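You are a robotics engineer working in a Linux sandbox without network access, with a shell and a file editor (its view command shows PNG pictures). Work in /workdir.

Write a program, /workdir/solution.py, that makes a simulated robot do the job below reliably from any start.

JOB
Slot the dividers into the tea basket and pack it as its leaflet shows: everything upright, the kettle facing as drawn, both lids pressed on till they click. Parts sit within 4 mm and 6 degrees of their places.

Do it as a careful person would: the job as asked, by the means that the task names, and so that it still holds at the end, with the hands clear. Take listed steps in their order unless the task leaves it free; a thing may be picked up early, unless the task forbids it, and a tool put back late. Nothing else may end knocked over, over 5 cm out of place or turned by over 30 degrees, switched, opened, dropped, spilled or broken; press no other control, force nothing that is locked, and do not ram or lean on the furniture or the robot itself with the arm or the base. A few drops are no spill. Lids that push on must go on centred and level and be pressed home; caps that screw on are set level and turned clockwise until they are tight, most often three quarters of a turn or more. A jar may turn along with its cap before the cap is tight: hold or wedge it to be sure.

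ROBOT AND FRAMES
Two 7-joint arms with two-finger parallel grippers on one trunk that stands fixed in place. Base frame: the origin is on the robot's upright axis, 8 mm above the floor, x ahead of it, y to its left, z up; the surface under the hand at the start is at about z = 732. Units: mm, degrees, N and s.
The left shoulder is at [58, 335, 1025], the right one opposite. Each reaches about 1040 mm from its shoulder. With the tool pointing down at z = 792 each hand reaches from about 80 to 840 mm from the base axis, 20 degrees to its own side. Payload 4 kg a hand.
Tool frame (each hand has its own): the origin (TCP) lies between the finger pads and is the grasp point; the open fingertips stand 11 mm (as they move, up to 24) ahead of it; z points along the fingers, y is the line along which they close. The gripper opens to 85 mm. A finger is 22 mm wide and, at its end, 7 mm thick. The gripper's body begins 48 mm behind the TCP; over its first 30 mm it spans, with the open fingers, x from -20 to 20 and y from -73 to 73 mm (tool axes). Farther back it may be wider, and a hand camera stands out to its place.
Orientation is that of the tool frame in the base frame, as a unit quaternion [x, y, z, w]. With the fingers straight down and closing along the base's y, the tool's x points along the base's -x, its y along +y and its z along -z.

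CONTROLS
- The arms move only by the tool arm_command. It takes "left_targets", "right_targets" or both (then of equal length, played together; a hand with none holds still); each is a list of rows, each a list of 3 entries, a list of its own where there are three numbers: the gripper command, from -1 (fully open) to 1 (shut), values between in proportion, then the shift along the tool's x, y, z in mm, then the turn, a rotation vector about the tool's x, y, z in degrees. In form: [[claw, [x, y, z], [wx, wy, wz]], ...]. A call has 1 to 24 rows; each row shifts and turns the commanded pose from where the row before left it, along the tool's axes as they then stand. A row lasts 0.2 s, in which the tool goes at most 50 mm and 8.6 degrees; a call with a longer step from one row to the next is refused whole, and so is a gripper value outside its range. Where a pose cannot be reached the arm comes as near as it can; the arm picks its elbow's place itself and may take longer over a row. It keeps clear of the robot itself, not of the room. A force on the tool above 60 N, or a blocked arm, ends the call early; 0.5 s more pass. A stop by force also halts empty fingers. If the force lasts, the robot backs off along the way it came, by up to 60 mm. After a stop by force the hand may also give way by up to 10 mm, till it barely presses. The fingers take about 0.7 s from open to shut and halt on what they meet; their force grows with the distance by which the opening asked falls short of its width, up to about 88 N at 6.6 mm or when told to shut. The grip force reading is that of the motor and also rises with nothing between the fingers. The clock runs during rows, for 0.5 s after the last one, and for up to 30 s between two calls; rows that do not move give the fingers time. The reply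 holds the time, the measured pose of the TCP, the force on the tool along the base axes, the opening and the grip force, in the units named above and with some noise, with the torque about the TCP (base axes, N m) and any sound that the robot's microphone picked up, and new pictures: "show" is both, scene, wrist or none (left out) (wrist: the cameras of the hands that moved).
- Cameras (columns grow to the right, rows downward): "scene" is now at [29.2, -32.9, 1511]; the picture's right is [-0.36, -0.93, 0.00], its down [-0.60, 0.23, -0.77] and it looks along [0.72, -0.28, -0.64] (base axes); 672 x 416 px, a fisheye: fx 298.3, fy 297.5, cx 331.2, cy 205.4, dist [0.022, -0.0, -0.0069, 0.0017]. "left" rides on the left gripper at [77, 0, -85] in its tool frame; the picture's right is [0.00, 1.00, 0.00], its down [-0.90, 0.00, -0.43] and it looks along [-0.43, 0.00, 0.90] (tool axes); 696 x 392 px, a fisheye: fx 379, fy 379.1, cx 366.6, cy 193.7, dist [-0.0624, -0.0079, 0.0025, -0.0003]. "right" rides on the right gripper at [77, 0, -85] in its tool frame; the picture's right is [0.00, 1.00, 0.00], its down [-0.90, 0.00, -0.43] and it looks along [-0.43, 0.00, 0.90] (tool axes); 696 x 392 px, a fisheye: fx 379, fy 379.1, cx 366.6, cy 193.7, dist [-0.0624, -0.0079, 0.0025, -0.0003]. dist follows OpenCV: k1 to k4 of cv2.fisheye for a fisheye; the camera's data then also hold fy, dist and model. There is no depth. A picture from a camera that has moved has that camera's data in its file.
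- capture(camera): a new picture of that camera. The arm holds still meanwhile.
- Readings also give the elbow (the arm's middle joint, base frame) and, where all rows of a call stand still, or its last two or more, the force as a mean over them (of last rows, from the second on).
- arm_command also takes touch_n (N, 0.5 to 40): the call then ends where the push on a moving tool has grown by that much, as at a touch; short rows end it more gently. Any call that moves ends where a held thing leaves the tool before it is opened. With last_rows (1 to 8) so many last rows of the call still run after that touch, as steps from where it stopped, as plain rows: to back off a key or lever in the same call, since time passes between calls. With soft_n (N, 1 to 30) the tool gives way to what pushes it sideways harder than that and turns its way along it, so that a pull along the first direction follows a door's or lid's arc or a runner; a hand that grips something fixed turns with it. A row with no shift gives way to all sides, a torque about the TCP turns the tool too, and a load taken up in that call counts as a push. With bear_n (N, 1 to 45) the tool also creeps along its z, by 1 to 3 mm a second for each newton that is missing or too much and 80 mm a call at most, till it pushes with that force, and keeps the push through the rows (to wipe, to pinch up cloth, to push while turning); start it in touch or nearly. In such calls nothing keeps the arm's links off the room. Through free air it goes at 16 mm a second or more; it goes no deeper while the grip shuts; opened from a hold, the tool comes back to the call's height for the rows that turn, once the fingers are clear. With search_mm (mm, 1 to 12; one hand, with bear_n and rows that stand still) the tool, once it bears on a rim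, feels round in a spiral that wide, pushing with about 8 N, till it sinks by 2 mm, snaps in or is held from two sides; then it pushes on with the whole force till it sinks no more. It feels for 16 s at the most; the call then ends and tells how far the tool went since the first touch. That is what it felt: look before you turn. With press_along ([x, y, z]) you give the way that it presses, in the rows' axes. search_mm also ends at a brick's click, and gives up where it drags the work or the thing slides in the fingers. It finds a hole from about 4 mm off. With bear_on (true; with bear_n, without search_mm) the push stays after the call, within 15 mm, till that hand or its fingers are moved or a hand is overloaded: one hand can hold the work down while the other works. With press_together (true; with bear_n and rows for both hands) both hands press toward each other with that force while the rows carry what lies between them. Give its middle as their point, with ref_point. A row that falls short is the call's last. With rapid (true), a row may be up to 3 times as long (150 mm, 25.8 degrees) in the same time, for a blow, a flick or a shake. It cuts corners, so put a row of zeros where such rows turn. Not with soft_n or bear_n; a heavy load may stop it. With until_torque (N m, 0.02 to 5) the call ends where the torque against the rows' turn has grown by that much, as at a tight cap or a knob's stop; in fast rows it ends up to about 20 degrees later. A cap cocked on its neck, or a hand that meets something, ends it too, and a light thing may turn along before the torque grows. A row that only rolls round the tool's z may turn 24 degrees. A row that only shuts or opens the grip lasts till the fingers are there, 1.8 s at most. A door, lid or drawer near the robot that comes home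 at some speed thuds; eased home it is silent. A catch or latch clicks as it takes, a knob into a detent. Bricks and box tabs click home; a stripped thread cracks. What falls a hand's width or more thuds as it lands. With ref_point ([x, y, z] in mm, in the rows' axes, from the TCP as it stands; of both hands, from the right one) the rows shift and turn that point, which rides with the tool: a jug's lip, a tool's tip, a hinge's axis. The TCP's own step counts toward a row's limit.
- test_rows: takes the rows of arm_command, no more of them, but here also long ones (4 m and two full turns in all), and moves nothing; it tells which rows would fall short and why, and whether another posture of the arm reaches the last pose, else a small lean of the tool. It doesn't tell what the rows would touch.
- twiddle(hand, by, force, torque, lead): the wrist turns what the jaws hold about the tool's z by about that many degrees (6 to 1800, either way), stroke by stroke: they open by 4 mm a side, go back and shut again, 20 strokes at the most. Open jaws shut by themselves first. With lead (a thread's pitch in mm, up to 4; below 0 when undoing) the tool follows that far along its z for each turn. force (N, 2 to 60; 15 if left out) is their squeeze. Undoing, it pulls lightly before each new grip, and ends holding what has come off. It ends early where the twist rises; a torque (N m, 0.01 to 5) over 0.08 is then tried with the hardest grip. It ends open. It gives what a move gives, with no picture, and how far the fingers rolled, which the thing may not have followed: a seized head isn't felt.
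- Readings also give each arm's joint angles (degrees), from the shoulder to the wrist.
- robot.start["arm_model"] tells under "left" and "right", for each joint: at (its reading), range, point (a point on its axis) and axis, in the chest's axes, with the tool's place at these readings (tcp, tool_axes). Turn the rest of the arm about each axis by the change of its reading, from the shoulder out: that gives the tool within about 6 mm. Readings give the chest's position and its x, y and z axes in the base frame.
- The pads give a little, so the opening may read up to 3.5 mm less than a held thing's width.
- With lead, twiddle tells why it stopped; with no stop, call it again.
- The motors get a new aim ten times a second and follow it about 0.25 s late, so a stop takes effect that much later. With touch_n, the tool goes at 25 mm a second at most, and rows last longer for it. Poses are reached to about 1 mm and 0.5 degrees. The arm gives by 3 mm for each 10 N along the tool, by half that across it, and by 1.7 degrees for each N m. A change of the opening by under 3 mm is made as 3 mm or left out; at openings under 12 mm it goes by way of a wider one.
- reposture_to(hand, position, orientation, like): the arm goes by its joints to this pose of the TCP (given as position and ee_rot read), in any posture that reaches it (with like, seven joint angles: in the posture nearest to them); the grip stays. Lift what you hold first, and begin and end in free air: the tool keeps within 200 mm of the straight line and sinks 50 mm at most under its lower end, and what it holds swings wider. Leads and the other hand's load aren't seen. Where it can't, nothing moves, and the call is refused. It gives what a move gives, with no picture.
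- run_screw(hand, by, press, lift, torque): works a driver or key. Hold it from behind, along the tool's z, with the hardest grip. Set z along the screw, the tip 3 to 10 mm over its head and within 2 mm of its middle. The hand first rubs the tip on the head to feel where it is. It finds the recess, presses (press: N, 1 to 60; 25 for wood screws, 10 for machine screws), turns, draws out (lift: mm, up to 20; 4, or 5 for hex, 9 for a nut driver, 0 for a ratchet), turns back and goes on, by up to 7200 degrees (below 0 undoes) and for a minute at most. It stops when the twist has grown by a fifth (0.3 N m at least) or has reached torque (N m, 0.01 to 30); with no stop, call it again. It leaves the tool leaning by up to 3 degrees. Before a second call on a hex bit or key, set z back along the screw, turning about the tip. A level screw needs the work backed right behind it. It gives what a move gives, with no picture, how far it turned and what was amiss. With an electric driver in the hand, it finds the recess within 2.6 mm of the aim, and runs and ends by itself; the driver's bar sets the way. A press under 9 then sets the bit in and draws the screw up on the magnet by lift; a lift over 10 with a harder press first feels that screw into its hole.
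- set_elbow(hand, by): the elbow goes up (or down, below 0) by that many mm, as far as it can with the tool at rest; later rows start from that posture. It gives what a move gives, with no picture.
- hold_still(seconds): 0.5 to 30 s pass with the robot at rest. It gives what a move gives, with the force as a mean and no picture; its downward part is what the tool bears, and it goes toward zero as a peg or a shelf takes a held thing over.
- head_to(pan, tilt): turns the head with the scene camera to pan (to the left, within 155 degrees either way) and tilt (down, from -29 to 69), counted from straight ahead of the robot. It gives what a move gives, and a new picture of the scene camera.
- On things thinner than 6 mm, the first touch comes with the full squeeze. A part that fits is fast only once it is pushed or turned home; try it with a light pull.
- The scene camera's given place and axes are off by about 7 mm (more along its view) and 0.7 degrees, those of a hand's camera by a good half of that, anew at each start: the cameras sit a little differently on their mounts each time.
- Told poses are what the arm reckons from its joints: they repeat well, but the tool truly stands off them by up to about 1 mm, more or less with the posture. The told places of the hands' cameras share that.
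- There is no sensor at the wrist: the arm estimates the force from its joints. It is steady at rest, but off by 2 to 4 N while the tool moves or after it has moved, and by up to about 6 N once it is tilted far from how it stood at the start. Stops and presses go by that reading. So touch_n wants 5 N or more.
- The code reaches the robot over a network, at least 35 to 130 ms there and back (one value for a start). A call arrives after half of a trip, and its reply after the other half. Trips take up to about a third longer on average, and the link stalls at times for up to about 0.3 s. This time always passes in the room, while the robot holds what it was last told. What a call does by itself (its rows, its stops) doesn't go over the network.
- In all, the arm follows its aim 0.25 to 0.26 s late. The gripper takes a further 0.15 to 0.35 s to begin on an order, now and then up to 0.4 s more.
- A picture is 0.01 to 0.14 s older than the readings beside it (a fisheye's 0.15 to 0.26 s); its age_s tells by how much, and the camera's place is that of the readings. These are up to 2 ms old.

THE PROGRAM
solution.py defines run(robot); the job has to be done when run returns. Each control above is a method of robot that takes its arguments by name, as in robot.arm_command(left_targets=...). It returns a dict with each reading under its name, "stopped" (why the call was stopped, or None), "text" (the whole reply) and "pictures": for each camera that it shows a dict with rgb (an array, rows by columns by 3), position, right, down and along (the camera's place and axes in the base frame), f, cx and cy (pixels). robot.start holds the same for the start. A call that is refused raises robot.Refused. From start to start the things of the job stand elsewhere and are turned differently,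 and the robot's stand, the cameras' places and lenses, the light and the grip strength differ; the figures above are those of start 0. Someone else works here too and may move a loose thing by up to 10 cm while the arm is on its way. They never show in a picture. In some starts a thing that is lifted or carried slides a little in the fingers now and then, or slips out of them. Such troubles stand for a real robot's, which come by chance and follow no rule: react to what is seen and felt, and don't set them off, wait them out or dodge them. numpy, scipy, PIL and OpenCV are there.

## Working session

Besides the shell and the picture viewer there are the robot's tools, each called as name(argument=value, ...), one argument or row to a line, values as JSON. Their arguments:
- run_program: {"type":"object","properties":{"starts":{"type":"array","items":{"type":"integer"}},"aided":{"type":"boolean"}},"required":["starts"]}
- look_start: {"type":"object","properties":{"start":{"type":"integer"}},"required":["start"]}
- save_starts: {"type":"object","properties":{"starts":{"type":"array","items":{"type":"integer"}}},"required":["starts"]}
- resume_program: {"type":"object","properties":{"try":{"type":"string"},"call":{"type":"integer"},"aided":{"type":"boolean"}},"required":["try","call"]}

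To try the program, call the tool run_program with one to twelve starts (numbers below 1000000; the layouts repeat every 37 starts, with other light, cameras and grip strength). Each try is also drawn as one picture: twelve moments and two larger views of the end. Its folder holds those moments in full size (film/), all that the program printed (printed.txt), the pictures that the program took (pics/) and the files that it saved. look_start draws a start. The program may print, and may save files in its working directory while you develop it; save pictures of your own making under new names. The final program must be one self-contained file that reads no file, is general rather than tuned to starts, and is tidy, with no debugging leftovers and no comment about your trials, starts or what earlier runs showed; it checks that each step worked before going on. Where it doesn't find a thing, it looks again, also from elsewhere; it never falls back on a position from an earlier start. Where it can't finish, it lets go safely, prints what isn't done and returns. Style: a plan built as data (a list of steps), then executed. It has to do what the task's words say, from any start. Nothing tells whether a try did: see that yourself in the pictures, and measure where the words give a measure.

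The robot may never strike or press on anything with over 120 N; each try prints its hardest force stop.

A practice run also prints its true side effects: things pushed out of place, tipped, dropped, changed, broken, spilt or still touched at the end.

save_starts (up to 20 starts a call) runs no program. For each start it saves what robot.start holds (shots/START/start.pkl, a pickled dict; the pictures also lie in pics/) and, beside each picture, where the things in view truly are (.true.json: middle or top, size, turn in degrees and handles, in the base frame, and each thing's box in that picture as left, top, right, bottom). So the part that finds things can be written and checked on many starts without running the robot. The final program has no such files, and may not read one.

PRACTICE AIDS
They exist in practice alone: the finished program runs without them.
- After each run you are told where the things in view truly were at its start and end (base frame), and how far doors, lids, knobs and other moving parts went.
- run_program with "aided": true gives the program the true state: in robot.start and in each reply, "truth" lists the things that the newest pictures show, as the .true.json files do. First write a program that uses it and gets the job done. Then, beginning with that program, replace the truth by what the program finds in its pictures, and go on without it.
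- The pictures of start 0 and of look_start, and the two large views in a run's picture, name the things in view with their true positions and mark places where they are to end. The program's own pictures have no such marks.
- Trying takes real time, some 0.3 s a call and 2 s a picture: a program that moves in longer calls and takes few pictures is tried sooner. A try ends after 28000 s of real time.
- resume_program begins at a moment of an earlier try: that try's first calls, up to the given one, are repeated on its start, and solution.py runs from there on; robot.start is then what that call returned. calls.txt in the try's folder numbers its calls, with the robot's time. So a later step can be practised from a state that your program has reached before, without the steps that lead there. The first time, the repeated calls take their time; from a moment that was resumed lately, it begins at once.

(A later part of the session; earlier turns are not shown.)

```bash
cd /workdir/dev; cat src/00_head.py src/10_geom.py src/20_shape.py src/25_parts.py
```

```text
"""Pack the tea basket as its leaflet shows.

The parts are found by fitting edge models to the hand cameras' pictures. Each part is then
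moved by a planned grasp; one that has fallen over is first stood up on the board. Lengths
are in mm, angles in degrees, and poses are 4x4 matrices in the base frame unless noted.
"""
import functools
import itertools
from collections import namedtuple
from dataclasses import dataclass

import cv2
import numpy as np
from scipy.spatial import ConvexHull
from scipy.spatial.transform import Rotation


class Trouble(Exception):
    """A step went wrong in a way that another attempt may mend."""


# ---------------------------------------------------------------- poses

def shift(x=0.0, y=0.0, z=0.0):
    pose = np.eye(4)
    pose[:3, 3] = x, y, z
    return pose


def turn(x=0.0, y=0.0, z=0.0):
    """The pose that turns by this rotation vector."""
    pose = np.eye(4)
    pose[:3, :3] = cv2.Rodrigues(np.radians([x, y, z]))[0]
    return pose


def inv(pose):
    return np.linalg.inv(pose)


def apply(pose, points):
    return points @ pose[:3, :3].T + pose[:3, 3]


def swept(poses, points):
    """The points as they lie at each of the poses, all in one list."""
    poses = np.asarray(poses)
    return (points @ poses[:, :3, :3].transpose(0, 2, 1) + poses[:, None, :3, 3]).reshape(-1, 3)


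def unit(vectors):
    return vectors / (np.linalg.norm(vectors, axis=-1, keepdims=True) + 1e-12)


def rotation_vector(matrix):
    return Rotation.from_matrix(matrix[..., :3, :3]).as_rotvec(degrees=True)


def difference(a, b):
    """Distance and angle between two poses."""
    return np.linalg.norm(a[:3, 3] - b[:3, 3]), np.linalg.norm(rotation_vector(inv(a) @ b))


def heading(pose):
    return np.degrees(np.arctan2(pose[1, 0], pose[0, 0]))


def tilt(pose):
    return np.degrees(np.arccos(np.clip(pose[2, 2], -1, 1)))


def at_height(pose, z):
    return shift(z=z - pose[2, 3]) @ pose


def nudged(pose, twist, pivot):
    """The pose turned about the pivot by twist[3:] and shifted by twist[:3]."""
    return shift(*(pivot + twist[:3])) @ turn(*twist[3:]) @ shift(*-pivot) @ pose


def yaw_between(a, b):
    """The part of the turn from a to b that is about the vertical."""
    _, _, z, w = Rotation.from_matrix(b[:3, :3] @ a[:3, :3].T).as_quat()
    return (np.degrees(2 * np.arctan2(z, w)) + 180) % 360 - 180


def between(a, b, step=40.0, angle=8.0, spin=0):
    """Poses on the straight way from a (left out) to b.

    The turn about the vertical is made evenly and apart from the rest, so that an upright
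    load stays upright; spin adds whole turns to it.
    """
    yaw = yaw_between(a, b) + 360 * spin
    lean = rotation_vector(turn(z=-yaw)[:3, :3] @ b[:3, :3] @ a[:3, :3].T)
    way = b[:3, 3] - a[:3, 3]
    count = max(np.linalg.norm(way) / step, np.hypot(yaw, np.linalg.norm(lean)) / angle, 1)
    share = np.linspace(0, 1, int(np.ceil(count)) + 1)[1:, None]
    turns = (Rotation.from_rotvec(share * [0, 0, yaw], degrees=True)
             * Rotation.from_rotvec(share * lean, degrees=True))
    poses = np.tile(np.eye(4), (len(share), 1, 1))
    poses[:, :3, :3] = turns.as_matrix() @ a[:3, :3]
    poses[:, :3, 3] = a[:3, 3] + share * way
    return poses


# ---------------------------------------------------------------- shapes

Skin = namedtuple("Skin", "rings tint solid", defaults=[(0, 0, 0), True])
Body = namedtuple("Body", "shape pose")


def circle(radius, z, count=48):
    angle = np.linspace(0, 2 * np.pi, count, endpoint=False)
    return np.stack([radius * np.cos(angle), radius * np.sin(angle), np.full(count, z)], 1)


def rounded(half_x, half_y, radius, z, count=6):
    """A rectangle with round corners."""
    corners = []
    for quarter, (sx, sy) in enumerate([(1, 1), (-1, 1), (-1, -1), (1, -1)]):
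        angle = (quarter + np.linspace(0, 1, count)) * np.pi / 2
        corners.append(np.stack([sx * (half_x - radius) + radius * np.cos(angle),
                                 sy * (half_y - radius) + radius * np.sin(angle), np.full(count, z)], 1))
    return np.vstack(corners)


def lathe(profile, count=48):
    return np.array([circle(radius, z, count) for radius, z in profile])


def lip(radius, z, bead):
    """A round rim."""
    return lathe([(radius + bead * np.sin(a), z - bead * np.cos(a)) for a in np.radians(np.arange(0, 361, 45))])


def squarish(profile):
    return np.array([rounded(half, half, radius, z) for half, radius, z in profile])


def box(xs, ys, zs):
    (x0, x1), (y0, y1) = sorted(xs), sorted(ys)
    return np.array([[[x0, y0, z], [x1, y0, z], [x1, y1, z], [x0, y1, z]] for z in sorted(zs)], float)


def plate(polygon, thickness):
    """A slab in the x-z plane from an anticlockwise outline."""
    return np.array([[[x, y, z] for x, z in polygon] for y in (thickness / 2, -thickness / 2)], float)


def tube(path, radius, normal, count=16):
    """A round bar along a path that lies in the plane with this normal."""
    path = np.array(path, float)
    ways = unit(np.diff(path, axis=0))
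    ways = unit(np.vstack([ways[:1], ways]) + np.vstack([ways, ways[-1:]]))
    x, y, _ = circle(radius, 0, count).T
    return np.array([p + np.outer(x, normal) + np.outer(y, np.cross(way, normal)) for p, way in zip(path, ways)])


def surface(points):
    """Points spread over the convex hull of these."""
    spread = []
    for corners in points[ConvexHull(points).simplices]:
        count = int(np.linalg.norm(corners - np.roll(corners, 1, 0), axis=1).max() / 7) + 1
        a, b = np.triu_indices(count + 1)
        spread.append(np.column_stack([a, b - a, count - b]) @ corners / count)
    points = np.vstack([points, *spread])
    return points[np.unique(np.floor(points / 7), axis=0, return_index=True)[1]]


def planes_around(points):
    """Rows (normal, offset) of a convex solid that encloses the points."""
    normals = ConvexHull(points).equations[:, :3]
    normals = normals[np.unique(np.round(normals * 3.6) + 0.0, axis=0, return_index=True)[1]]
    normals = np.vstack([normals, np.eye(3), -np.eye(3)])
    return np.column_stack([normals, -(points @ normals.T).max(0)])


def convex_edges(skin, spacing):
    """Samples on a skin's convex edges: point, way, two face normals, length."""
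    rings = skin.rings
    onward = np.roll(rings, -1, 1)
    faces = unit(np.cross(onward[1:] - rings[:-1], rings[1:] - onward[:-1]))
    ends = faces[[0, -1]]
    if skin.solid:
        ends[:] = (unit(np.cross(rings[[0, -1]], onward[[0, -1]]).sum(1)) * [[-1], [1]])[:, None]
    capped = np.concatenate([ends[:1], faces, ends[1:]])
    pairs = [(rings, rings[:-1]), (onward, rings[1:]),
             (capped[1:], np.roll(faces, 1, 1)), (capped[:-1], faces)]
    start, end, left, right = (np.vstack([a.reshape(-1, 3), b.reshape(-1, 3)]) for a, b in pairs)
    keep = np.sum(np.cross(left, right) * (end - start), 1) > 1e-6
    start, end, left, right = start[keep], end[keep], left[keep], right[keep]
    length = np.linalg.norm(end - start, axis=1)
    count = np.ceil(length / spacing).astype(int)
    edge = np.repeat(np.arange(len(count)), count)
    share = (np.concatenate([np.arange(n) for n in count]) + 0.5) / count[edge]
    return np.column_stack([start[edge] + share[:, None] * (end - start)[edge], unit(end - start)[edge],
                            left[edge], right[edge], (length / count)[edge]])


class Shape:
    """Edges that show in pictures, and convex hulls that hide things and must not be hit.

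    A skin is drawn over rings of points. A solid one is closed at both ends and has a hull;
    its tint is the way in RGB in which its colour differs from what is usually behind it.
    """

    def __init__(self, skins, solids=(), clear=False, spacing=3.0):
        edges = [convex_edges(skin, spacing) for skin in skins]
        self.owners = np.repeat(np.arange(len(skins)), [len(e) for e in edges])
        self.points, self.ways, self.left, self.right, self.lengths = np.split(np.vstack(edges), [3, 6, 9, 12], 1)
        self.sharp = np.sum(self.left * self.right, 1) < 0.7
        self.tints = unit(np.array([skin.tint for skin in skins], np.float32))[self.owners]
        self.clear = clear
        self.solids = dict([(i, skin.rings.reshape(-1, 3)) for i, skin in enumerate(skins) if skin.solid]
                           + [(i, rings.reshape(-1, 3)) for i, rings in enumerate(solids, len(skins))])
        self.hulls = {owner: planes_around(points) for owner, points in self.solids.items()}
        self.corners = np.vstack(list(self.solids.values()))
        self.middle = (self.corners.min(0) + self.corners.max(0)) / 2
        self.radius = np.linalg.norm(self.corners - self.middle, axis=1).max()

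    def clouds(self):
        return {owner: surface(points) for owner, points in self.solids.items()}

    def cloud(self):
        return np.vstack(list(self.clouds.values()))

    def showing(self, eye):
        """The edge samples that show from a point in the shape's frame, and which are on an outline."""
        sight = eye - self.points
        left, right = np.sum(sight * self.left, 1) > 0, np.sum(sight * self.right, 1) > 0
        index = np.flatnonzero((left != right) | self.sharp & left)
        if not self.clear:
            index = index[~self.hides(self.points[index], eye, -0.7, self.owners[index])]
        return index, (left != right)[index]

    def hides(self, points, eye, grow, owners=-1):
        hidden = np.zeros(len(points), bool)
        for owner, planes in self.hulls.items():
            at_point = points @ planes[:, :3].T + planes[:, 3] - grow
            at_eye = planes[:, :3] @ eye + planes[:, 3] - grow
            crossing = at_point / (at_point - at_eye + 1e-12)
            enter = np.where(at_point > 0, crossing, 0).max(1)
            leave = np.where(at_eye > 0, crossing, 1).min(1)
            hidden |= (enter < leave) & ~((at_point > 0) & (at_eye > 0)).any(1) & (owners != owner)
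        return hidden

    def distance(self, points):
        """A lower bound of each point's distance from the hulls; below zero inside."""
        return np.min([(points @ planes[:, :3].T + planes[:, 3]).max(-1) for planes in self.hulls.values()], 0)


def middle(body):
    return apply(body.pose, body.shape.middle)


def heights(body):
    """The body's lowest and highest z."""
    z = apply(body.pose, body.shape.corners)[:, 2]
    return z.min(), z.max()


# ---------------------------------------------------------------- the gripper

DOWN = turn(y=180)
CAMERA = shift(77, 0, -85) @ turn(y=-25.5)
LIGHT, DARK = (1, 1, 1), (-1, -1, -1)


def fingertip(gap):
    """How far the fingertips stand ahead of the TCP at this opening."""
    return np.sqrt(57.5 ** 2 - (gap / 2 - 5.7) ** 2) - 33


def finger_solids(gap):
    inner, tip = gap / 2, fingertip(gap)
    links = [(6, -80), (60 + gap / 7, -92), (60 + gap / 7, -66), (inner + 30, tip - 42),
             (inner + 12, tip - 37), (inner + 2, tip - 37)]
    finger = [box((-11, 11), (inner, inner + 7), (tip - 38, tip)),
              box((-7, 7), (inner + 7, inner + 12), (tip - 38, tip - 5)), apply(turn(z=90), plate(links, 36))]
    return [*finger, *(apply(turn(z=180), solid) for solid in finger), box((-24, 24), (-42, 42), (-105, -48))]


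@functools.lru_cache(None)
def fingers(gap):
    """What of the gripper hides things from its own camera."""
    return Shape([Skin(solid) for solid in finger_solids(gap)], spacing=50)


@functools.lru_cache(None)
def gripper(gap):
    body = [lathe([(40, -150), (40, -100)], 12), lathe([(48, -230), (48, -145)], 12),
            box((30, 78), (-48, 48), (-168, -138)), box((62, 98), (-22, 22), (-120, -81))]
    return Shape([Skin(solid) for solid in finger_solids(gap) + body], spacing=50)


def pads(gap):
    inner, tip = gap / 2 - 0.1, fingertip(gap)
    return Shape([Skin(box((-10.9, 10.9), (side * (inner + a), side * (inner + b)), (tip - 37.9, tip - 4.2)), tint)
                  for side in (1, -1) for a, b, tint in ((0, 1.5, DARK), (1.5, 6.6, (0, 0, 0)))], spacing=2)


# ---------------------------------------------------------------- the things

Grasp = namedtuple("Grasp", "pose width cost")

FLOOR = 4.0
STAND_FLOOR = 6.0
FIRM = 8


@dataclass(eq=False)
class Kind:
    name: str
    shape: Shape
    symmetry: int = 1           # turns about z that leave it alike
    squeeze: float = 0          # how far the pads are shut past its width
    top_grasps: tuple = ()
    side_grasps: tuple = ()
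    rests: tuple = ()           # how it can lie when it has fallen over
    hue: tuple = None           # logarithms of its red and its blue over its green
    clarity: float = 0.65       # how well its outline usually matches a picture


def alike(kind):
    """The turns that leave a thing of this kind as it was."""
    return [turn(z=360 * i / kind.symmetry) for i in range(kind.symmetry)]


def grasps(points, width, yaws=(0,), pitches=(0, -15, 15, -30, 30), cost=0, pitch_cost=0.2):
    """Grasps that lay the pads on these points, the first ones preferred. Pitch 0 comes from the thing's top."""
    return [Grasp(shift(*point) @ turn(z=yaw) @ turn(y=180 + pitch) @ shift(z=10 - fingertip(width)), width,
                  cost + rank + abs(pitch) * pitch_cost)
            for rank, point in enumerate(points) for yaw in yaws for pitch in pitches]


def side_grasps(levels, width, yaws=(0,)):
    pitches = [sign * pitch for pitch in (45, 55, 35, 65, 90, 78, 102) for sign in (1, -1)]
    return grasps([(0, 0, z) for z in levels], width, yaws, pitches, pitch_cost=0)


def rim_grasps(radius, z, slope, width):
    """Pinches of an open vessel's wall, on its two sides."""
    return [Grasp(turn(z=side) @ shift(radius, 0, z) @ turn(y=-slope) @ hold.pose, width, abs(side % 180) / 20)
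            for side in (0, 180, -20, 200, 20, 160) for hold in grasps([(0, 0, 0)], width, (90, -90), (0,))]


def divider(name, half, tint, hue, low_notches=(), high_notches=()):
    outline = [(-half, 3), (3 - half, 0)]
    for x in low_notches:
        outline += [(x - 1.8, 0), (x - 1.8, 22), (x + 1.8, 22), (x + 1.8, 0)]
    outline += [(half - 3, 0), (half, 3), (half, 43.8)]
    for x in high_notches:
        outline += [(x + 4, 43.8), (x + 1.8, 39), (x + 1.8, 22), (x - 1.8, 22), (x - 1.8, 39), (x - 4, 43.8)]
    outline += [(-half, 43.8)]
    holds = grasps([(x, 0, 32) for x in (56 - half, 40 - half, half - 56)], 3, pitches=(0, -15, 15))
    return Kind(name, Shape([Skin(plate(outline, 3.3), tint)]), 2, FIRM, holds, hue=hue)


def basket_shape():
    purple = (-0.2, -0.8, 1)
    wall = np.array([rounded(139.6, 96.4, 9.7, 0), rounded(142.6, 99.4, 12.7, 0),
                     rounded(143, 100.1, 12.7, 52.2), rounded(140, 97.1, 9.7, 52.2)])
    handle = tube([(143, -56.4, 48.4), (160.1, -43.8, 52.6), (163.5, -36.8, 52.6),
                   (163.5, 36.8, 52.6), (160.1, 43.8, 52.6), (143, 56.4, 48.4)], 2.9, (0, 0, 1))
    half = [box((140, 143), (-96, 96), (0, 52.5)), box((-139, 139), (97, 100), (0, 52.5)),
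            handle[:2], handle[1:5], handle[4:]]
    return Shape([Skin(rings, purple, False) for rings in (wall, handle, apply(turn(z=180), handle))],
                 half + [apply(turn(z=180), solid) for solid in half], spacing=4)


def ribs_shape():
    """The slots that only the basket's end with the small cells has."""
    slots = [shift(68.5, 97), shift(68.5, -97) @ turn(z=180),
             shift(140, 32.7) @ turn(z=-90), shift(140, -32.7) @ turn(z=-90)]
    return Shape([Skin(apply(slot, box((2 * side, 4 * side), (-5, 0), (FLOOR, 42))))
                  for slot in slots for side in (1, -1)])


def cup_shape():
    body = lathe([(16.6, 0), (24.6, 10), (27.5, 22), (27.3, 36), (25.8, 56), (26.6, 66.1)])
    return Shape([Skin(body, LIGHT), Skin(lip(26.6, 66.1, 1.6), LIGHT)])


def glass_shape():
    return Shape([Skin(lathe([(15, 1.6), (20.8, 1.6), (28.3, 81)]), solid=False), Skin(lip(26.8, 84, 1.2), DARK, False)],
                 [lathe([(20.8, 0), (28.3, 84)])], clear=True)


def kettle_shape():
    body = lathe([(49.7, 0), (51.9, 30), (51.2, 55), (47.5, 80), (42.3, 103), (36.8, 121)])
    path = [(-46.5, 107.8), (-68, 109.3), (-77.6, 107.3), (-84, 102.3), (-86, 95.3),
            (-86, 39.6), (-84, 32.6), (-77.6, 27.6), (-71, 25.6), (-57, 20.6)]
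    handle = tube([(0, y, z) for y, z in path], 7.1, (1, 0, 0))
    spout = np.array([[(-0.2, 44, 88), (0.2, 44, 88), (0, 47, 88)], [(-16.2, 35, 119), (16.2, 35, 119), (0, 63.7, 119)]])
    return Shape([Skin(body), Skin(lip(36.8, 121, 1), LIGHT), Skin(handle, DARK, False), Skin(spout)],
                 [handle[:2], handle[1:5], handle[4:6], handle[5:9], handle[8:]], spacing=4)


def kettle_lid_shape():
    slate = (-1, -0.3, 0.3)
    return Shape([Skin(lathe([(38.4, 7.2), (38.4, 11.1), (17, 17.3)]), slate), Skin(lathe([(32, 0), (32, 7.2)]), slate),
                  Skin(lathe([(8, 17.3), (9.9, 27), (9.9, 31.1), (8.9, 32.1)], 24))])


BASKET = Kind("basket", basket_shape(), clarity=0.8)
RIBS = ribs_shape()
BOARD = Kind("board", Shape([Skin(box((-430, 430), (-160, 160), (-10, 0)), (1, -0.5, -0.5))], spacing=10))
TABLE = Kind("table", Shape([Skin(box((-2000, 2000), (-2000, 2000), (-100, -10)))], spacing=4000))
BASKET_FLOOR = Kind("basket floor", Shape([Skin(box((-140, 140), (-97, 97), (0, FLOOR)))], spacing=300))
SUPPORTS = (TABLE, BOARD, BASKET_FLOOR)
WALL = Kind("wall", Shape([Skin(plate([(0, -11), (1, -11), (1, -10), (0, -10)], 460), solid=False)],
                          [box((0, 300), (-1500, 1500), (-100, 1500))], clear=True, spacing=10))
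LEAFLET = Kind("leaflet", Shape([Skin(apply(turn(x=-27), box((-210, 210), (0, 3), (1, 297))), LIGHT)], spacing=10))
TRUNK = Kind("robot's trunk", Shape([Skin(box((-200, 120), (-270, 270), (0, 1090)))], spacing=2000))
STAND = Kind("divider stand", Shape([Skin(box((-40, 40), (-63, 63), (0, 18)))]))
WHITE = divider("white divider", 96.2, LIGHT, (-0.05, 0))
BLUE = divider("blue divider", 96.2, (-1, 0, 1), (-0.5, 0.35), high_notches=(32.7, -32.7))
YELLOW = divider("yellow divider", 70.2, (1, 1, -1), (0.1, -0.75), low_notches=(0,))
DIVIDERS = (WHITE, BLUE, YELLOW)
CUP = Kind("cup", cup_shape(), 24, 3.5, grasps([(0, 0, 58), (0, 0, 62)], 55), side_grasps((38, 46), 55),
           [turn(y=90)], (-0.1, 0.05))
GLASS = Kind("glass", glass_shape(), 24, 3.5, grasps([(0, 0, 72), (0, 0, 78)], 55), side_grasps((48, 58), 51),
             [turn(y=85)], clarity=0.55)
TUB = Kind("sugar tub", Shape([Skin(squarish([(18, 6, 0), (22.2, 9.2, 1.5), (24.7, 11.4, 60.7)]), LIGHT)]), 4, 3.5,
           grasps([(0, 0, 57)], 49), side_grasps((34, 42), 47.5), [turn(y=87.7)], (-0.05, 0))
PINK_LID = Kind("pink lid", Shape([Skin(squarish([(27.7, 12.6, 0), (27.8, 12.6, 12.4)]), (1, -0.3, 0))]), 4, 4,
                grasps([(0, 0, 12.5), (0, 0, 15)], 56), hue=(0.35, 0.2))
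TISSUES = Kind("tissue pack", Shape([Skin(box((-25.6, 25.6), (-13.9, 13.9), (0, 79.5)))]), 2, 2,
               grasps([(0, 0, 66), (0, 0, 74)], 28) + grasps([(0, 0, 70)], 52, (90,), cost=2),
               side_grasps((44, 54), 52, (90,)) + side_grasps((44, 54), 28), [turn(x=90), turn(y=90)], (-0.7, 0.45))
KETTLE = Kind("kettle", kettle_shape(), 1, 12, rim_grasps(37.3, 111, 12, 5), clarity=0.55)
KETTLE_LID = Kind("kettle lid", kettle_lid_shape(), 24, 6, grasps([(0, 0, 29.5)], 19), hue=(-0.15, 0.15), clarity=0.42)


# ---------------------------------------------------------------- the plan

Step = namedtuple("Step", "kind on place clicks", defaults=[False])

# Places are in the frame of what carries them. The basket's x points to its end with the small cells.
PLAN = [
    Step(WHITE, BASKET, shift(-4.5, 0, FLOOR) @ turn(z=90)),
    Step(BLUE, BASKET, shift(68.5, 0, FLOOR) @ turn(z=90)),
    Step(YELLOW, BASKET, shift(68.5, 32.7, FLOOR)),
    Step(YELLOW, BASKET, shift(68.5, -32.7, FLOOR)),
    Step(CUP, BASKET, shift(32, 0, FLOOR)),
    Step(CUP, BASKET, shift(105, 0, FLOOR)),
    Step(TUB, BASKET, shift(32, -65.6, FLOOR)),
    Step(PINK_LID, TUB, shift(z=52.4), clicks=True),
    Step(TISSUES, BASKET, shift(105, -65.6, FLOOR)),
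    Step(GLASS, BASKET, shift(32, 65.6, FLOOR)),
    Step(GLASS, BASKET, shift(105, 65.6, FLOOR)),
    Step(KETTLE, BASKET, shift(-73, 15.5, FLOOR)),
    Step(KETTLE_LID, KETTLE, shift(z=114), clicks=True),
]
```

```bash
cd /workdir/dev; cat src/30_vision.py src/40_arm.py src/42_room.py
```

```text
# ---------------------------------------------------------------- pictures

Edges = namedtuple("Edges", "points pixels slopes normals gains weights tints")


class View:
    """A fisheye picture with its camera.

    mount is that camera's error, as far as it is known; screens are bodies that stood before it.
    """

    def __init__(self, picture, mount, screens=()):
        self.told = shift(*picture["position"])
        axes = np.column_stack([picture["right"], picture["down"], picture["along"]])
        self.told[:3, :3] = Rotation.from_matrix(axes).as_matrix()
        self.mount, self.screens = mount, list(screens)
        self.focal = np.array([picture["f"], picture["fy"]])
        self.centre = np.array([picture["cx"], picture["cy"]])
        self.lens = np.r_[picture["dist"][::-1], 1]
        self.rgb = cv2.GaussianBlur(picture["rgb"].astype(np.float32), (0, 0), 0.8)
        self.slopes = [cv2.Scharr(self.rgb, cv2.CV_32F, dx, 1 - dx) / 32 for dx in (1, 0)]
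        self.grain = max(np.median(np.linalg.norm(self.slopes[0], axis=2)), 0.5)
        self.responses, self.known = {}, None

    @property
    def pose(self):
        return self.told @ self.mount

    def project(self, points):
        pose = self.pose
        local = (points - pose[:3, 3]) @ pose[:3, :3]
        radius = np.hypot(local[..., 0], local[..., 1]) + 1e-9
        angle = np.minimum(np.arctan2(radius, local[..., 2]), 1.5)
        scale = angle * np.polyval(self.lens, angle ** 2) / radius
        return self.centre + self.focal * local[..., :2] * scale[..., None]

    def covers(self, pixels, border=3):
        size = np.array(self.rgb.shape[1::-1])
        inside = ((pixels > border) & (pixels < size - 1 - border)).all(-1)
        return inside & (np.linalg.norm((pixels - self.centre) / self.focal, axis=-1) < 0.93)

    def sees(self, points, others):
        """Which points lie in the picture with none of the others in front of them."""
        seen = self.covers(self.project(points))
        eye = self.pose[:3, 3]
        sights = unit(points - eye)
        for other in others:
            to_middle = middle(other) - eye
            off_line = to_middle @ to_middle - (sights @ to_middle) ** 2
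            near = np.flatnonzero(seen & (off_line < (other.shape.radius + 3) ** 2))
            if len(near):
                back = inv(other.pose)
                seen[near] = ~other.shape.hides(apply(back, points[near]), apply(back, eye), 1.5)
        return seen

    def edges_of(self, body, others=(), most=1000):
        """The body's visible edge samples, with normals that point out of it."""
        shape, pose = body.shape, body.pose
        index, outline = shape.showing(apply(inv(pose), self.pose[:3, 3]))
        stride = len(index) // most + 1
        index, outline = index[::stride], outline[::stride]
        points = apply(pose, shape.points[index])
        seen = self.sees(points, others)
        index, outline, points = index[seen], outline[seen], points[seen]
        pixels, *moved = self.project(points + 0.1 * np.eye(4, 3, -1)[:, None])
        slopes = (np.stack(moved, 2) - pixels[..., None]) / 0.1
        way = (slopes @ (shape.ways[index] @ pose[:3, :3].T)[..., None])[..., 0]
        normals = unit(way[:, ::-1] * [1, -1])
        gains = (normals[:, None] @ slopes)[:, 0]
        outward = np.sign(np.sum(gains * ((shape.left[index] + shape.right[index]) @ pose[:3, :3].T), 1))[:, None]
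        weights = stride * shape.lengths[index, 0] * np.linalg.norm(way, axis=1) / np.where(outline, 6, 12)
        return Edges(points, pixels, slopes, normals * outward, gains * outward, weights,
                     shape.tints[index] * outline[:, None])

    def contrast(self, dx, dy, nx, ny, tints):
        """The colour's slope along a normal, and how much that looks like the edge of a thing with this tint."""
        change = nx * dx + ny * dy
        across = np.sqrt(dot(change, change)) + 1e-6
        aligned = (across ** 2 / (dot(dx, dx) + dot(dy, dy) + 1e-6)) ** 4
        tinted = np.clip(1 - 5 * dot(change, tints) / across, 0.3, 1)
        return across, np.clip((across - 1.5 * self.grain) / (across + 2.5 * self.grain), 0, 1) * aligned * tinted

    def peaks(self, edges, reach, count=5):
        """Offsets and strengths of the picture's edges across each sample."""
        steps = np.arange(-np.ceil(reach) - 1, np.ceil(reach) + 1.1, 0.75)
        line = edges.pixels[:, None] + steps[:, None] * edges.normals[:, None]
        across, strength = self.contrast(*(sample(slope, line) for slope in self.slopes),
                                         *edges.normals.T.astype(np.float32)[..., None, None], edges.tints[:, None])
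        before, here, after = across[:, :-2], across[:, 1:-1], across[:, 2:]
        strength = strength[:, 1:-1] * ((here > before) & (here >= after) & self.covers(line[:, 1:-1], 2))
        offset = steps[1:-1] + 0.375 * np.clip((after - before) / (2 * here - before - after + 1e-6), -1, 1)
        best = np.argsort(-strength + 1e-3 * np.abs(offset), 1)[:, :count]
        return np.take_along_axis(offset, best, 1), np.take_along_axis(strength, best, 1)

    def response(self, tint):
        """For 16 normals, half-size maps of clean edges nearby that suit the tint."""
        if tint not in self.responses:
            dx, dy = (slope[::2, ::2].copy() for slope in self.slopes)
            maps = [self.contrast(dx, dy, float(np.cos(a)), float(np.sin(a)), np.float32(tint))[1]
                    for a in np.arange(16) * np.pi / 8]
            maps = np.array([cv2.GaussianBlur(cv2.dilate(m, None), (0, 0), 0.7) for m in maps])
            crossing = np.maximum(np.roll(maps, 4, 0), np.roll(maps, -4, 0))
            self.responses[tint] = (100 * (maps - 0.4 * crossing)).astype(np.int8)
        return self.responses[tint]

    def blot_out(self, bodies):
        """Mark the half-size pixels that these bodies and the screens account for."""
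        grid = 2 * np.indices(self.rgb[::2, ::2, 0].shape)[::-1].transpose(1, 2, 0)
        known = np.uint8(~self.covers(grid))
        for body in [*self.screens, *bodies]:
            for cloud in body.shape.clouds.values():
                outline = cv2.convexHull(np.int32(self.project(apply(body.pose, cloud)) / 2 + 0.5))
                cv2.fillConvexPoly(known, outline, 1)
        self.known = cv2.dilate(known, None, iterations=2) > 0


def dot(a, b):
    return np.einsum("...i,...i", a, b)


def sample(image, pixels):
    return cv2.remap(image, pixels.astype(np.float32), None, cv2.INTER_LINEAR)


# ---------------------------------------------------------------- fitting

Clues = namedtuple("Clues", "jacobian offsets strengths weights scales")


def scan(body, views, reach):
    """Shift a body level by up to reach to where edges not yet accounted for match it best: score and pose."""
    steps = np.arange(-reach, reach + 1, 4, dtype=np.float32)
    shifts = np.stack(np.meshgrid(steps, steps)).reshape(2, -1)
    total, weight = np.zeros(shifts.shape[1]), 20
    for view in views:
        if not view.covers(view.project(middle(body)), -30):
            continue
        edges = view.edges_of(body, most=70)
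        pixels = edges.pixels[..., None].astype(np.float32) + edges.slopes[..., :2].astype(np.float32) @ shifts
        rows, columns = view.known.shape
        x, y = (np.clip((pixels[:, i] / 2 + 0.5).astype(np.int32), 0, n - 1) for i, n in enumerate((columns, rows)))
        at = y * columns + x
        way = np.int32(np.round(np.arctan2(*edges.normals.T[::-1]) * 8 / np.pi)) % 16
        found = np.empty(at.shape, np.int8)
        for tint in set(map(tuple, edges.tints)):
            these = (edges.tints == tint).all(1)
            found[these] = view.response(tint).take(at[these] + way[these, None] * rows * columns)
        total += edges.weights @ np.where(view.known.take(at), 0.15, found / 100)
        weight += edges.weights.sum()
    return total.max() / weight, shift(*shifts[:, total.argmax()]) @ body.pose


def gather(body, view, reach, others):
    """Edges near a body's outline, and how the outline moves with the body and with the camera."""
    edges = view.edges_of(body, others)
    points, gains = edges.points, edges.gains
    if len(points) < 3:
        return None
    scales = np.linalg.norm(gains, axis=1)
    offsets, strengths = view.peaks(edges, max(reach * np.median(scales), 3))
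    axes, eye = view.pose[:3, :3], view.pose[:3, 3]
    jacobian = np.hstack([gains, np.radians(np.cross(points - middle(body), gains)),
                          -gains @ axes, -np.radians(np.cross(points - eye, gains)) @ axes])
    return Clues(jacobian, offsets, strengths, edges.weights, scales)


def joined(clues):
    clues = [c for c in clues if c is not None]
    return Clues(*(np.concatenate(column) for column in zip(*clues))) if clues else None


def agreement(clues, changes, blur):
    """For each change of the unknowns: how well each sample meets an edge, and how far off that is."""
    width = np.hypot(blur * clues.scales, 0.8).astype(np.float32)
    misses = clues.offsets.astype(np.float32) - (changes @ clues.jacobian.T).astype(np.float32)[..., None]
    merits = clues.strengths.astype(np.float32) * np.exp(-0.5 * (misses / width[:, None]) ** 2)
    best = merits.argmax(2)[..., None]
    return np.take_along_axis(merits, best, 2)[..., 0], np.take_along_axis(misses, best, 2)[..., 0], width


def solve(clues, spread, reach, tries, known):
    """The change of the unknowns that lays the outlines on edges.

    spread is each unknown's likely size, and known the change that it has had already.
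    """
    changes = np.random.default_rng(0).normal(size=(tries, len(spread))) * spread * 0.7
    changes[0] = 0
    for blur in np.geomspace(reach / 3, min(reach / 3, 0.15), 5):
        for _ in range(2):
            merits, misses, width = agreement(clues, changes, blur)
            pull = (merits * clues.weights / width ** 2)[:, None] * clues.jacobian.T
            gram = pull @ clues.jacobian + np.diag(spread ** -2.0)
            push = pull @ misses[..., None] - ((changes + known) / spread ** 2)[..., None]
            changes = changes + np.linalg.solve(gram, push)[..., 0]
        merit = agreement(clues, changes, blur)[0] @ clues.weights - 0.5 * np.sum(((changes + known) / spread) ** 2, 1)
        changes = changes[np.argsort(-merit)[:max(len(changes) // 2, 1)]]
    return changes[0]


def match(body, views, others=()):
    """The share of the body's visible outline that lies on edges."""
    clues = joined(gather(body, view, 1.5, [*view.screens, *others]) for view in views)
    if clues is None:
        return 0.0
    return agreement(clues, np.zeros((1, 12)), 0.3)[0][0] @ clues.weights / (clues.weights.sum() + 3)


def colours(points, views, others):
    """What the three nearest views show at these points."""
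    views = sorted(views, key=lambda view: np.linalg.norm(view.pose[:3, 3] - points[0]))
    seen = [(view, points[view.sees(points, [*view.screens, *others])]) for view in views]
    found = [sample(view.rgb, view.project(at)[None])[0] for view, at in seen if len(at) > len(points) / 4]
    return np.vstack([np.empty((0, 3)), *found[:3]]) + 4


def hue(body, views, others=()):
    """Logarithms of a body's red and blue over its green."""
    rgb = colours(apply(body.pose, 0.8 * body.shape.cloud + 0.2 * body.shape.middle), views, others)
    return np.median(np.log(rgb[:, ::2] / rgb[:, 1:2]), 0) if len(rgb) else np.full(2, np.inf)


def fit(body, views, spread, others=(), axes=np.eye(4), reaches=(8, 3, 1.5)):
    """Fit a body to pictures; returns its match and pose.

    spread holds the likely shifts and turns along and about the axes.
    """
    free = np.flatnonzero(spread)
    basis = np.kron(np.eye(2), axes[:3, :3])[:, free]
    spread, known, tries = np.array(spread, float)[free], np.zeros(len(free)), 24
    for reach in reaches:
        clues = joined(gather(body, view, reach, [*view.screens, *others]) for view in views)
        if clues is None:
            break
        clues = clues._replace(jacobian=clues.jacobian[:, :6] @ basis)
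        change = solve(clues, spread, reach, tries if reach > 2 else 1, known)
        known, tries = known + change, max(tries // 4, 1)
        body = Body(body.shape, nudged(body.pose, basis @ change, middle(body)))
    return match(body, views, others), body.pose


def calibrate(mount, body, views, others):
    """Correct a hand camera's mount, which the views share, by a body that they show and by the pads.

    Returns the body's pose.
    """
    spread, known = np.array([12, 12, 8, 1e-3, 1e-3, 2, 4, 4, 4, 0.5, 0.5, 0.5]), np.zeros(12)
    only_camera = np.repeat([0, 1], 6)
    for reach, tries, shown in ((12, 48, ()), (4, 6, ()), (14, 32, views), (6, 8, views), (3, 1, views), (1.5, 1, views)):
        own = joined(gather(Body(pads(view.gap), view.screens[0].pose), view, reach, ()) for view in views)
        clues = joined([own._replace(jacobian=own.jacobian * only_camera),
                        *(gather(body, view, reach, [*view.screens, *others]) for view in shown)])
        change = solve(clues, spread, reach, tries, known)
        known += change
        body = Body(body.shape, nudged(body.pose, change[:6], middle(body)))
        mount[:] = mount @ shift(*change[6:9]) @ turn(*change[9:])
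    return body.pose


# ---------------------------------------------------------------- kinematics

class Arm:
    """One arm's kinematics, for batches of postures."""

    def __init__(self, model, chest):
        self.zero = np.array(model["at"])
        self.limits = np.array(model["range"])
        self.axes = unit(np.array(model["axis"]) @ chest[:3, :3].T)
        self.points = apply(chest, np.array(model["point"]))
        tool = shift(*model["tcp"])
        tool[:3, :3] = Rotation.from_matrix(np.transpose(model["tool_axes"])).as_matrix()
        self.tool = chest @ tool
        self.cross = np.array([np.cross(np.eye(3), axis) for axis in self.axes])
        tool, points, axes = (a[0] for a in self.forward(np.zeros((1, 7))))
        self.signs = np.sign(axes[np.arange(7), [2, 1, 2, 1, 2, 1, 2]])
        self.upright = tool[:3, :3]
        self.shoulder = points[1]
        self.upper, self.fore, self.hand = np.diff([*points[1::2, 2], tool[2, 3]])

    def forward(self, angles):
        """The tool's pose, and a point and the direction of each joint's axis."""
        change = np.radians(angles - self.zero)[..., None, None]
        turns = np.eye(3) + np.sin(change) * self.cross + (1 - np.cos(change)) * (self.cross @ self.cross)
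        pose = np.tile(np.eye(4), (len(angles), 1, 1))
        points, axes = np.empty((2, len(angles), 7, 3))
        for j, (point, axis) in enumerate(zip(self.points, self.axes)):
            points[:, j] = pose[:, :3, :3] @ point + pose[:, :3, 3]
            axes[:, j] = pose[:, :3, :3] @ axis
            pose[:, :3, :3] = pose[:, :3, :3] @ turns[:, j]
            pose[:, :3, 3] = points[:, j] - pose[:, :3, :3] @ point
        return pose @ self.tool, points, axes

    def approach(self, angles, goal, rounds=2):
        """Postures that reach the goal by the least joint motion, and their misses."""
        for _ in range(rounds):
            tool, points, axes = self.forward(angles)
            error = np.hstack([(goal[:3, 3] - tool[:, :3, 3]) / 500,
                               np.radians(rotation_vector(goal @ inv(tool)))])
            jacobian = np.concatenate([np.cross(axes, tool[:, None, :3, 3] - points) / 500, axes], 2)
            gram = jacobian.transpose(0, 2, 1) @ jacobian + 1e-4 * np.eye(6)
            step = (jacobian @ np.linalg.solve(gram, error[..., None]))[..., 0]
            angles = angles + np.degrees(np.clip(step, -0.5, 0.5))
        return angles, 500 * np.linalg.norm(error, axis=1)

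    def postures(self, goal, swivels=(0, -12, 12, -25, 25, -40, 40)):
        """Postures for a pose, with the elbow swung by these angles from its highest place."""
        reach = goal[:3, 3] - self.hand * goal[:3, 2] - self.shoulder
        length = np.linalg.norm(reach)
        if not abs(self.upper - self.fore) < length < self.upper + self.fore:
            return np.empty((0, 7))
        along = reach / length
        side = unit(np.cross([0, 0, 1], along))
        swivel = np.radians(swivels)[:, None]
        out = np.cos(swivel) * np.cross(along, side) + np.sin(swivel) * side
        ahead = (self.upper ** 2 - self.fore ** 2 + length ** 2) / (2 * length)
        upper = unit(ahead * along + np.sqrt(self.upper ** 2 - ahead ** 2) * out)
        fore = unit(reach - self.upper * upper)
        hinge = np.cross(out, along)
        shoulder = euler(np.stack([np.cross(hinge, upper), hinge, upper], 2))
        elbow = np.degrees(np.arccos(np.sum(upper * fore, 1)))[:, None]
        wrist = euler(np.stack([np.cross(hinge, fore), hinge, fore], 1) @ goal[:3, :3] @ self.upright.T)
        angles = np.hstack([shoulder, elbow, wrist])
        flipped = angles * [1, 1, 1, 1, 1, -1, 1] + [0, 0, 0, 0, 180, 0, 180]
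        angles = np.where(np.abs(angles[:, 4:5]) > 100, flipped, angles) * self.signs
        angles, miss = self.approach((angles + 180) % 360 - 180, goal, 5)
        return angles[miss < 2]

    def skeleton(self, angles):
        """Points along the arm from the elbow to the gripper."""
        tool, points, _ = self.forward(angles)
        elbow, wrist, tip = points[:, 3], points[:, 5], tool[:, :3, 3]
        return np.stack([elbow, (elbow + wrist) / 2, wrist, (2 * wrist + tip) / 3, (wrist + 2 * tip) / 3], 1)

    def slack(self, angles):
        """Degrees that remain before the tightest joint enters its margin."""
        margin = np.array([15, 10, 20, 4, 20, 4, 14])
        room = np.minimum(angles - self.limits[:, 0], self.limits[:, 1] - angles) - margin
        return np.minimum(room.min(-1), angles[..., 3] - 16)


def euler(matrices):
    """Z-Y-Z angles, the middle one positive."""
    m = matrices
    return np.degrees(np.stack([np.arctan2(m[:, 1, 2], m[:, 0, 2]), np.arccos(np.clip(m[:, 2, 2], -1, 1)),
                                np.arctan2(m[:, 2, 1], -m[:, 2, 0])], 1))


# ---------------------------------------------------------------- the room

FAR = 25.0
CLOSEST_WALL = shift(y=-510, z=750) @ turn(z=-90)


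class Part:
    """A thing in the room. It rides with its carrier, if it has one."""

    def __init__(self, kind, pose, carrier=None):
        self.kind, self.shape = kind, kind.shape
        self.set(pose, carrier)

    def set(self, pose, carrier=None):
        self.carrier = carrier
        self.local = pose if carrier is None else inv(carrier.pose) @ pose

    @property
    def pose(self):
        return self.local if self.carrier is None else self.carrier.pose @ self.local


class Room:
    """What is known to be where."""

    def __init__(self):
        self.parts, self.hands = [Part(TRUNK, np.eye(4)), Part(WALL, CLOSEST_WALL)], []

    def add(self, kind, pose, carrier=None):
        self.parts.append(Part(kind, pose, carrier))
        return self.parts[-1]

    def of(self, *kinds):
        return [part for part in self.parts if part.kind in kinds]

    def screening(self, *left_out):
        """The things that may hide others."""
        left_out = [*left_out, *self.of(*SUPPORTS, WALL, TRUNK)]
        return [part for part in self.parts if part not in left_out]

    def ground(self, point):
        """The height of the surface under a point."""
        below = [part for part in self.of(*SUPPORTS)
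                 if (np.abs(apply(inv(part.pose), point)[:2]) < part.shape.corners.max(0)[:2]).all()]
        return max(heights(part)[1] for part in below)

    def gaps(self, points, left_out=()):
        """The distance of a set of points from each thing, up to FAR."""
        gaps, low, high = np.full(len(self.parts), FAR), points.min(0), points.max(0)
        for i, part in enumerate(self.parts):
            corners = apply(part.pose, part.shape.corners)
            start, end = corners.min(0) - FAR, corners.max(0) + FAR
            if part not in left_out and (start < high).all() and (end > low).all():
                near = points[points[:, 2] < end[2]]
                near = near[((near > start) & (near < end)).all(1)]
                gaps[i] = part.shape.distance(apply(inv(part.pose), near)).min(initial=FAR)
        return gaps

    def arm_room(self, hand, angles):
        """How far each posture keeps the arm off the wall, the leaflet, the trunk and the other, parked arm."""
        points = hand.arm.skeleton(angles)
        other = next(other for other in self.hands if other is not hand)
        room = np.linalg.norm(points[:, :, None] - other.at_rest, axis=3).min((1, 2)) - 170
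        for part in self.of(WALL, LEAFLET, TRUNK):
            distances = part.shape.distance(apply(inv(part.pose), points[:, :4]))
            room = np.minimum(room, (distances - [90, 60, 68, 50]).min(1))
        return room
```

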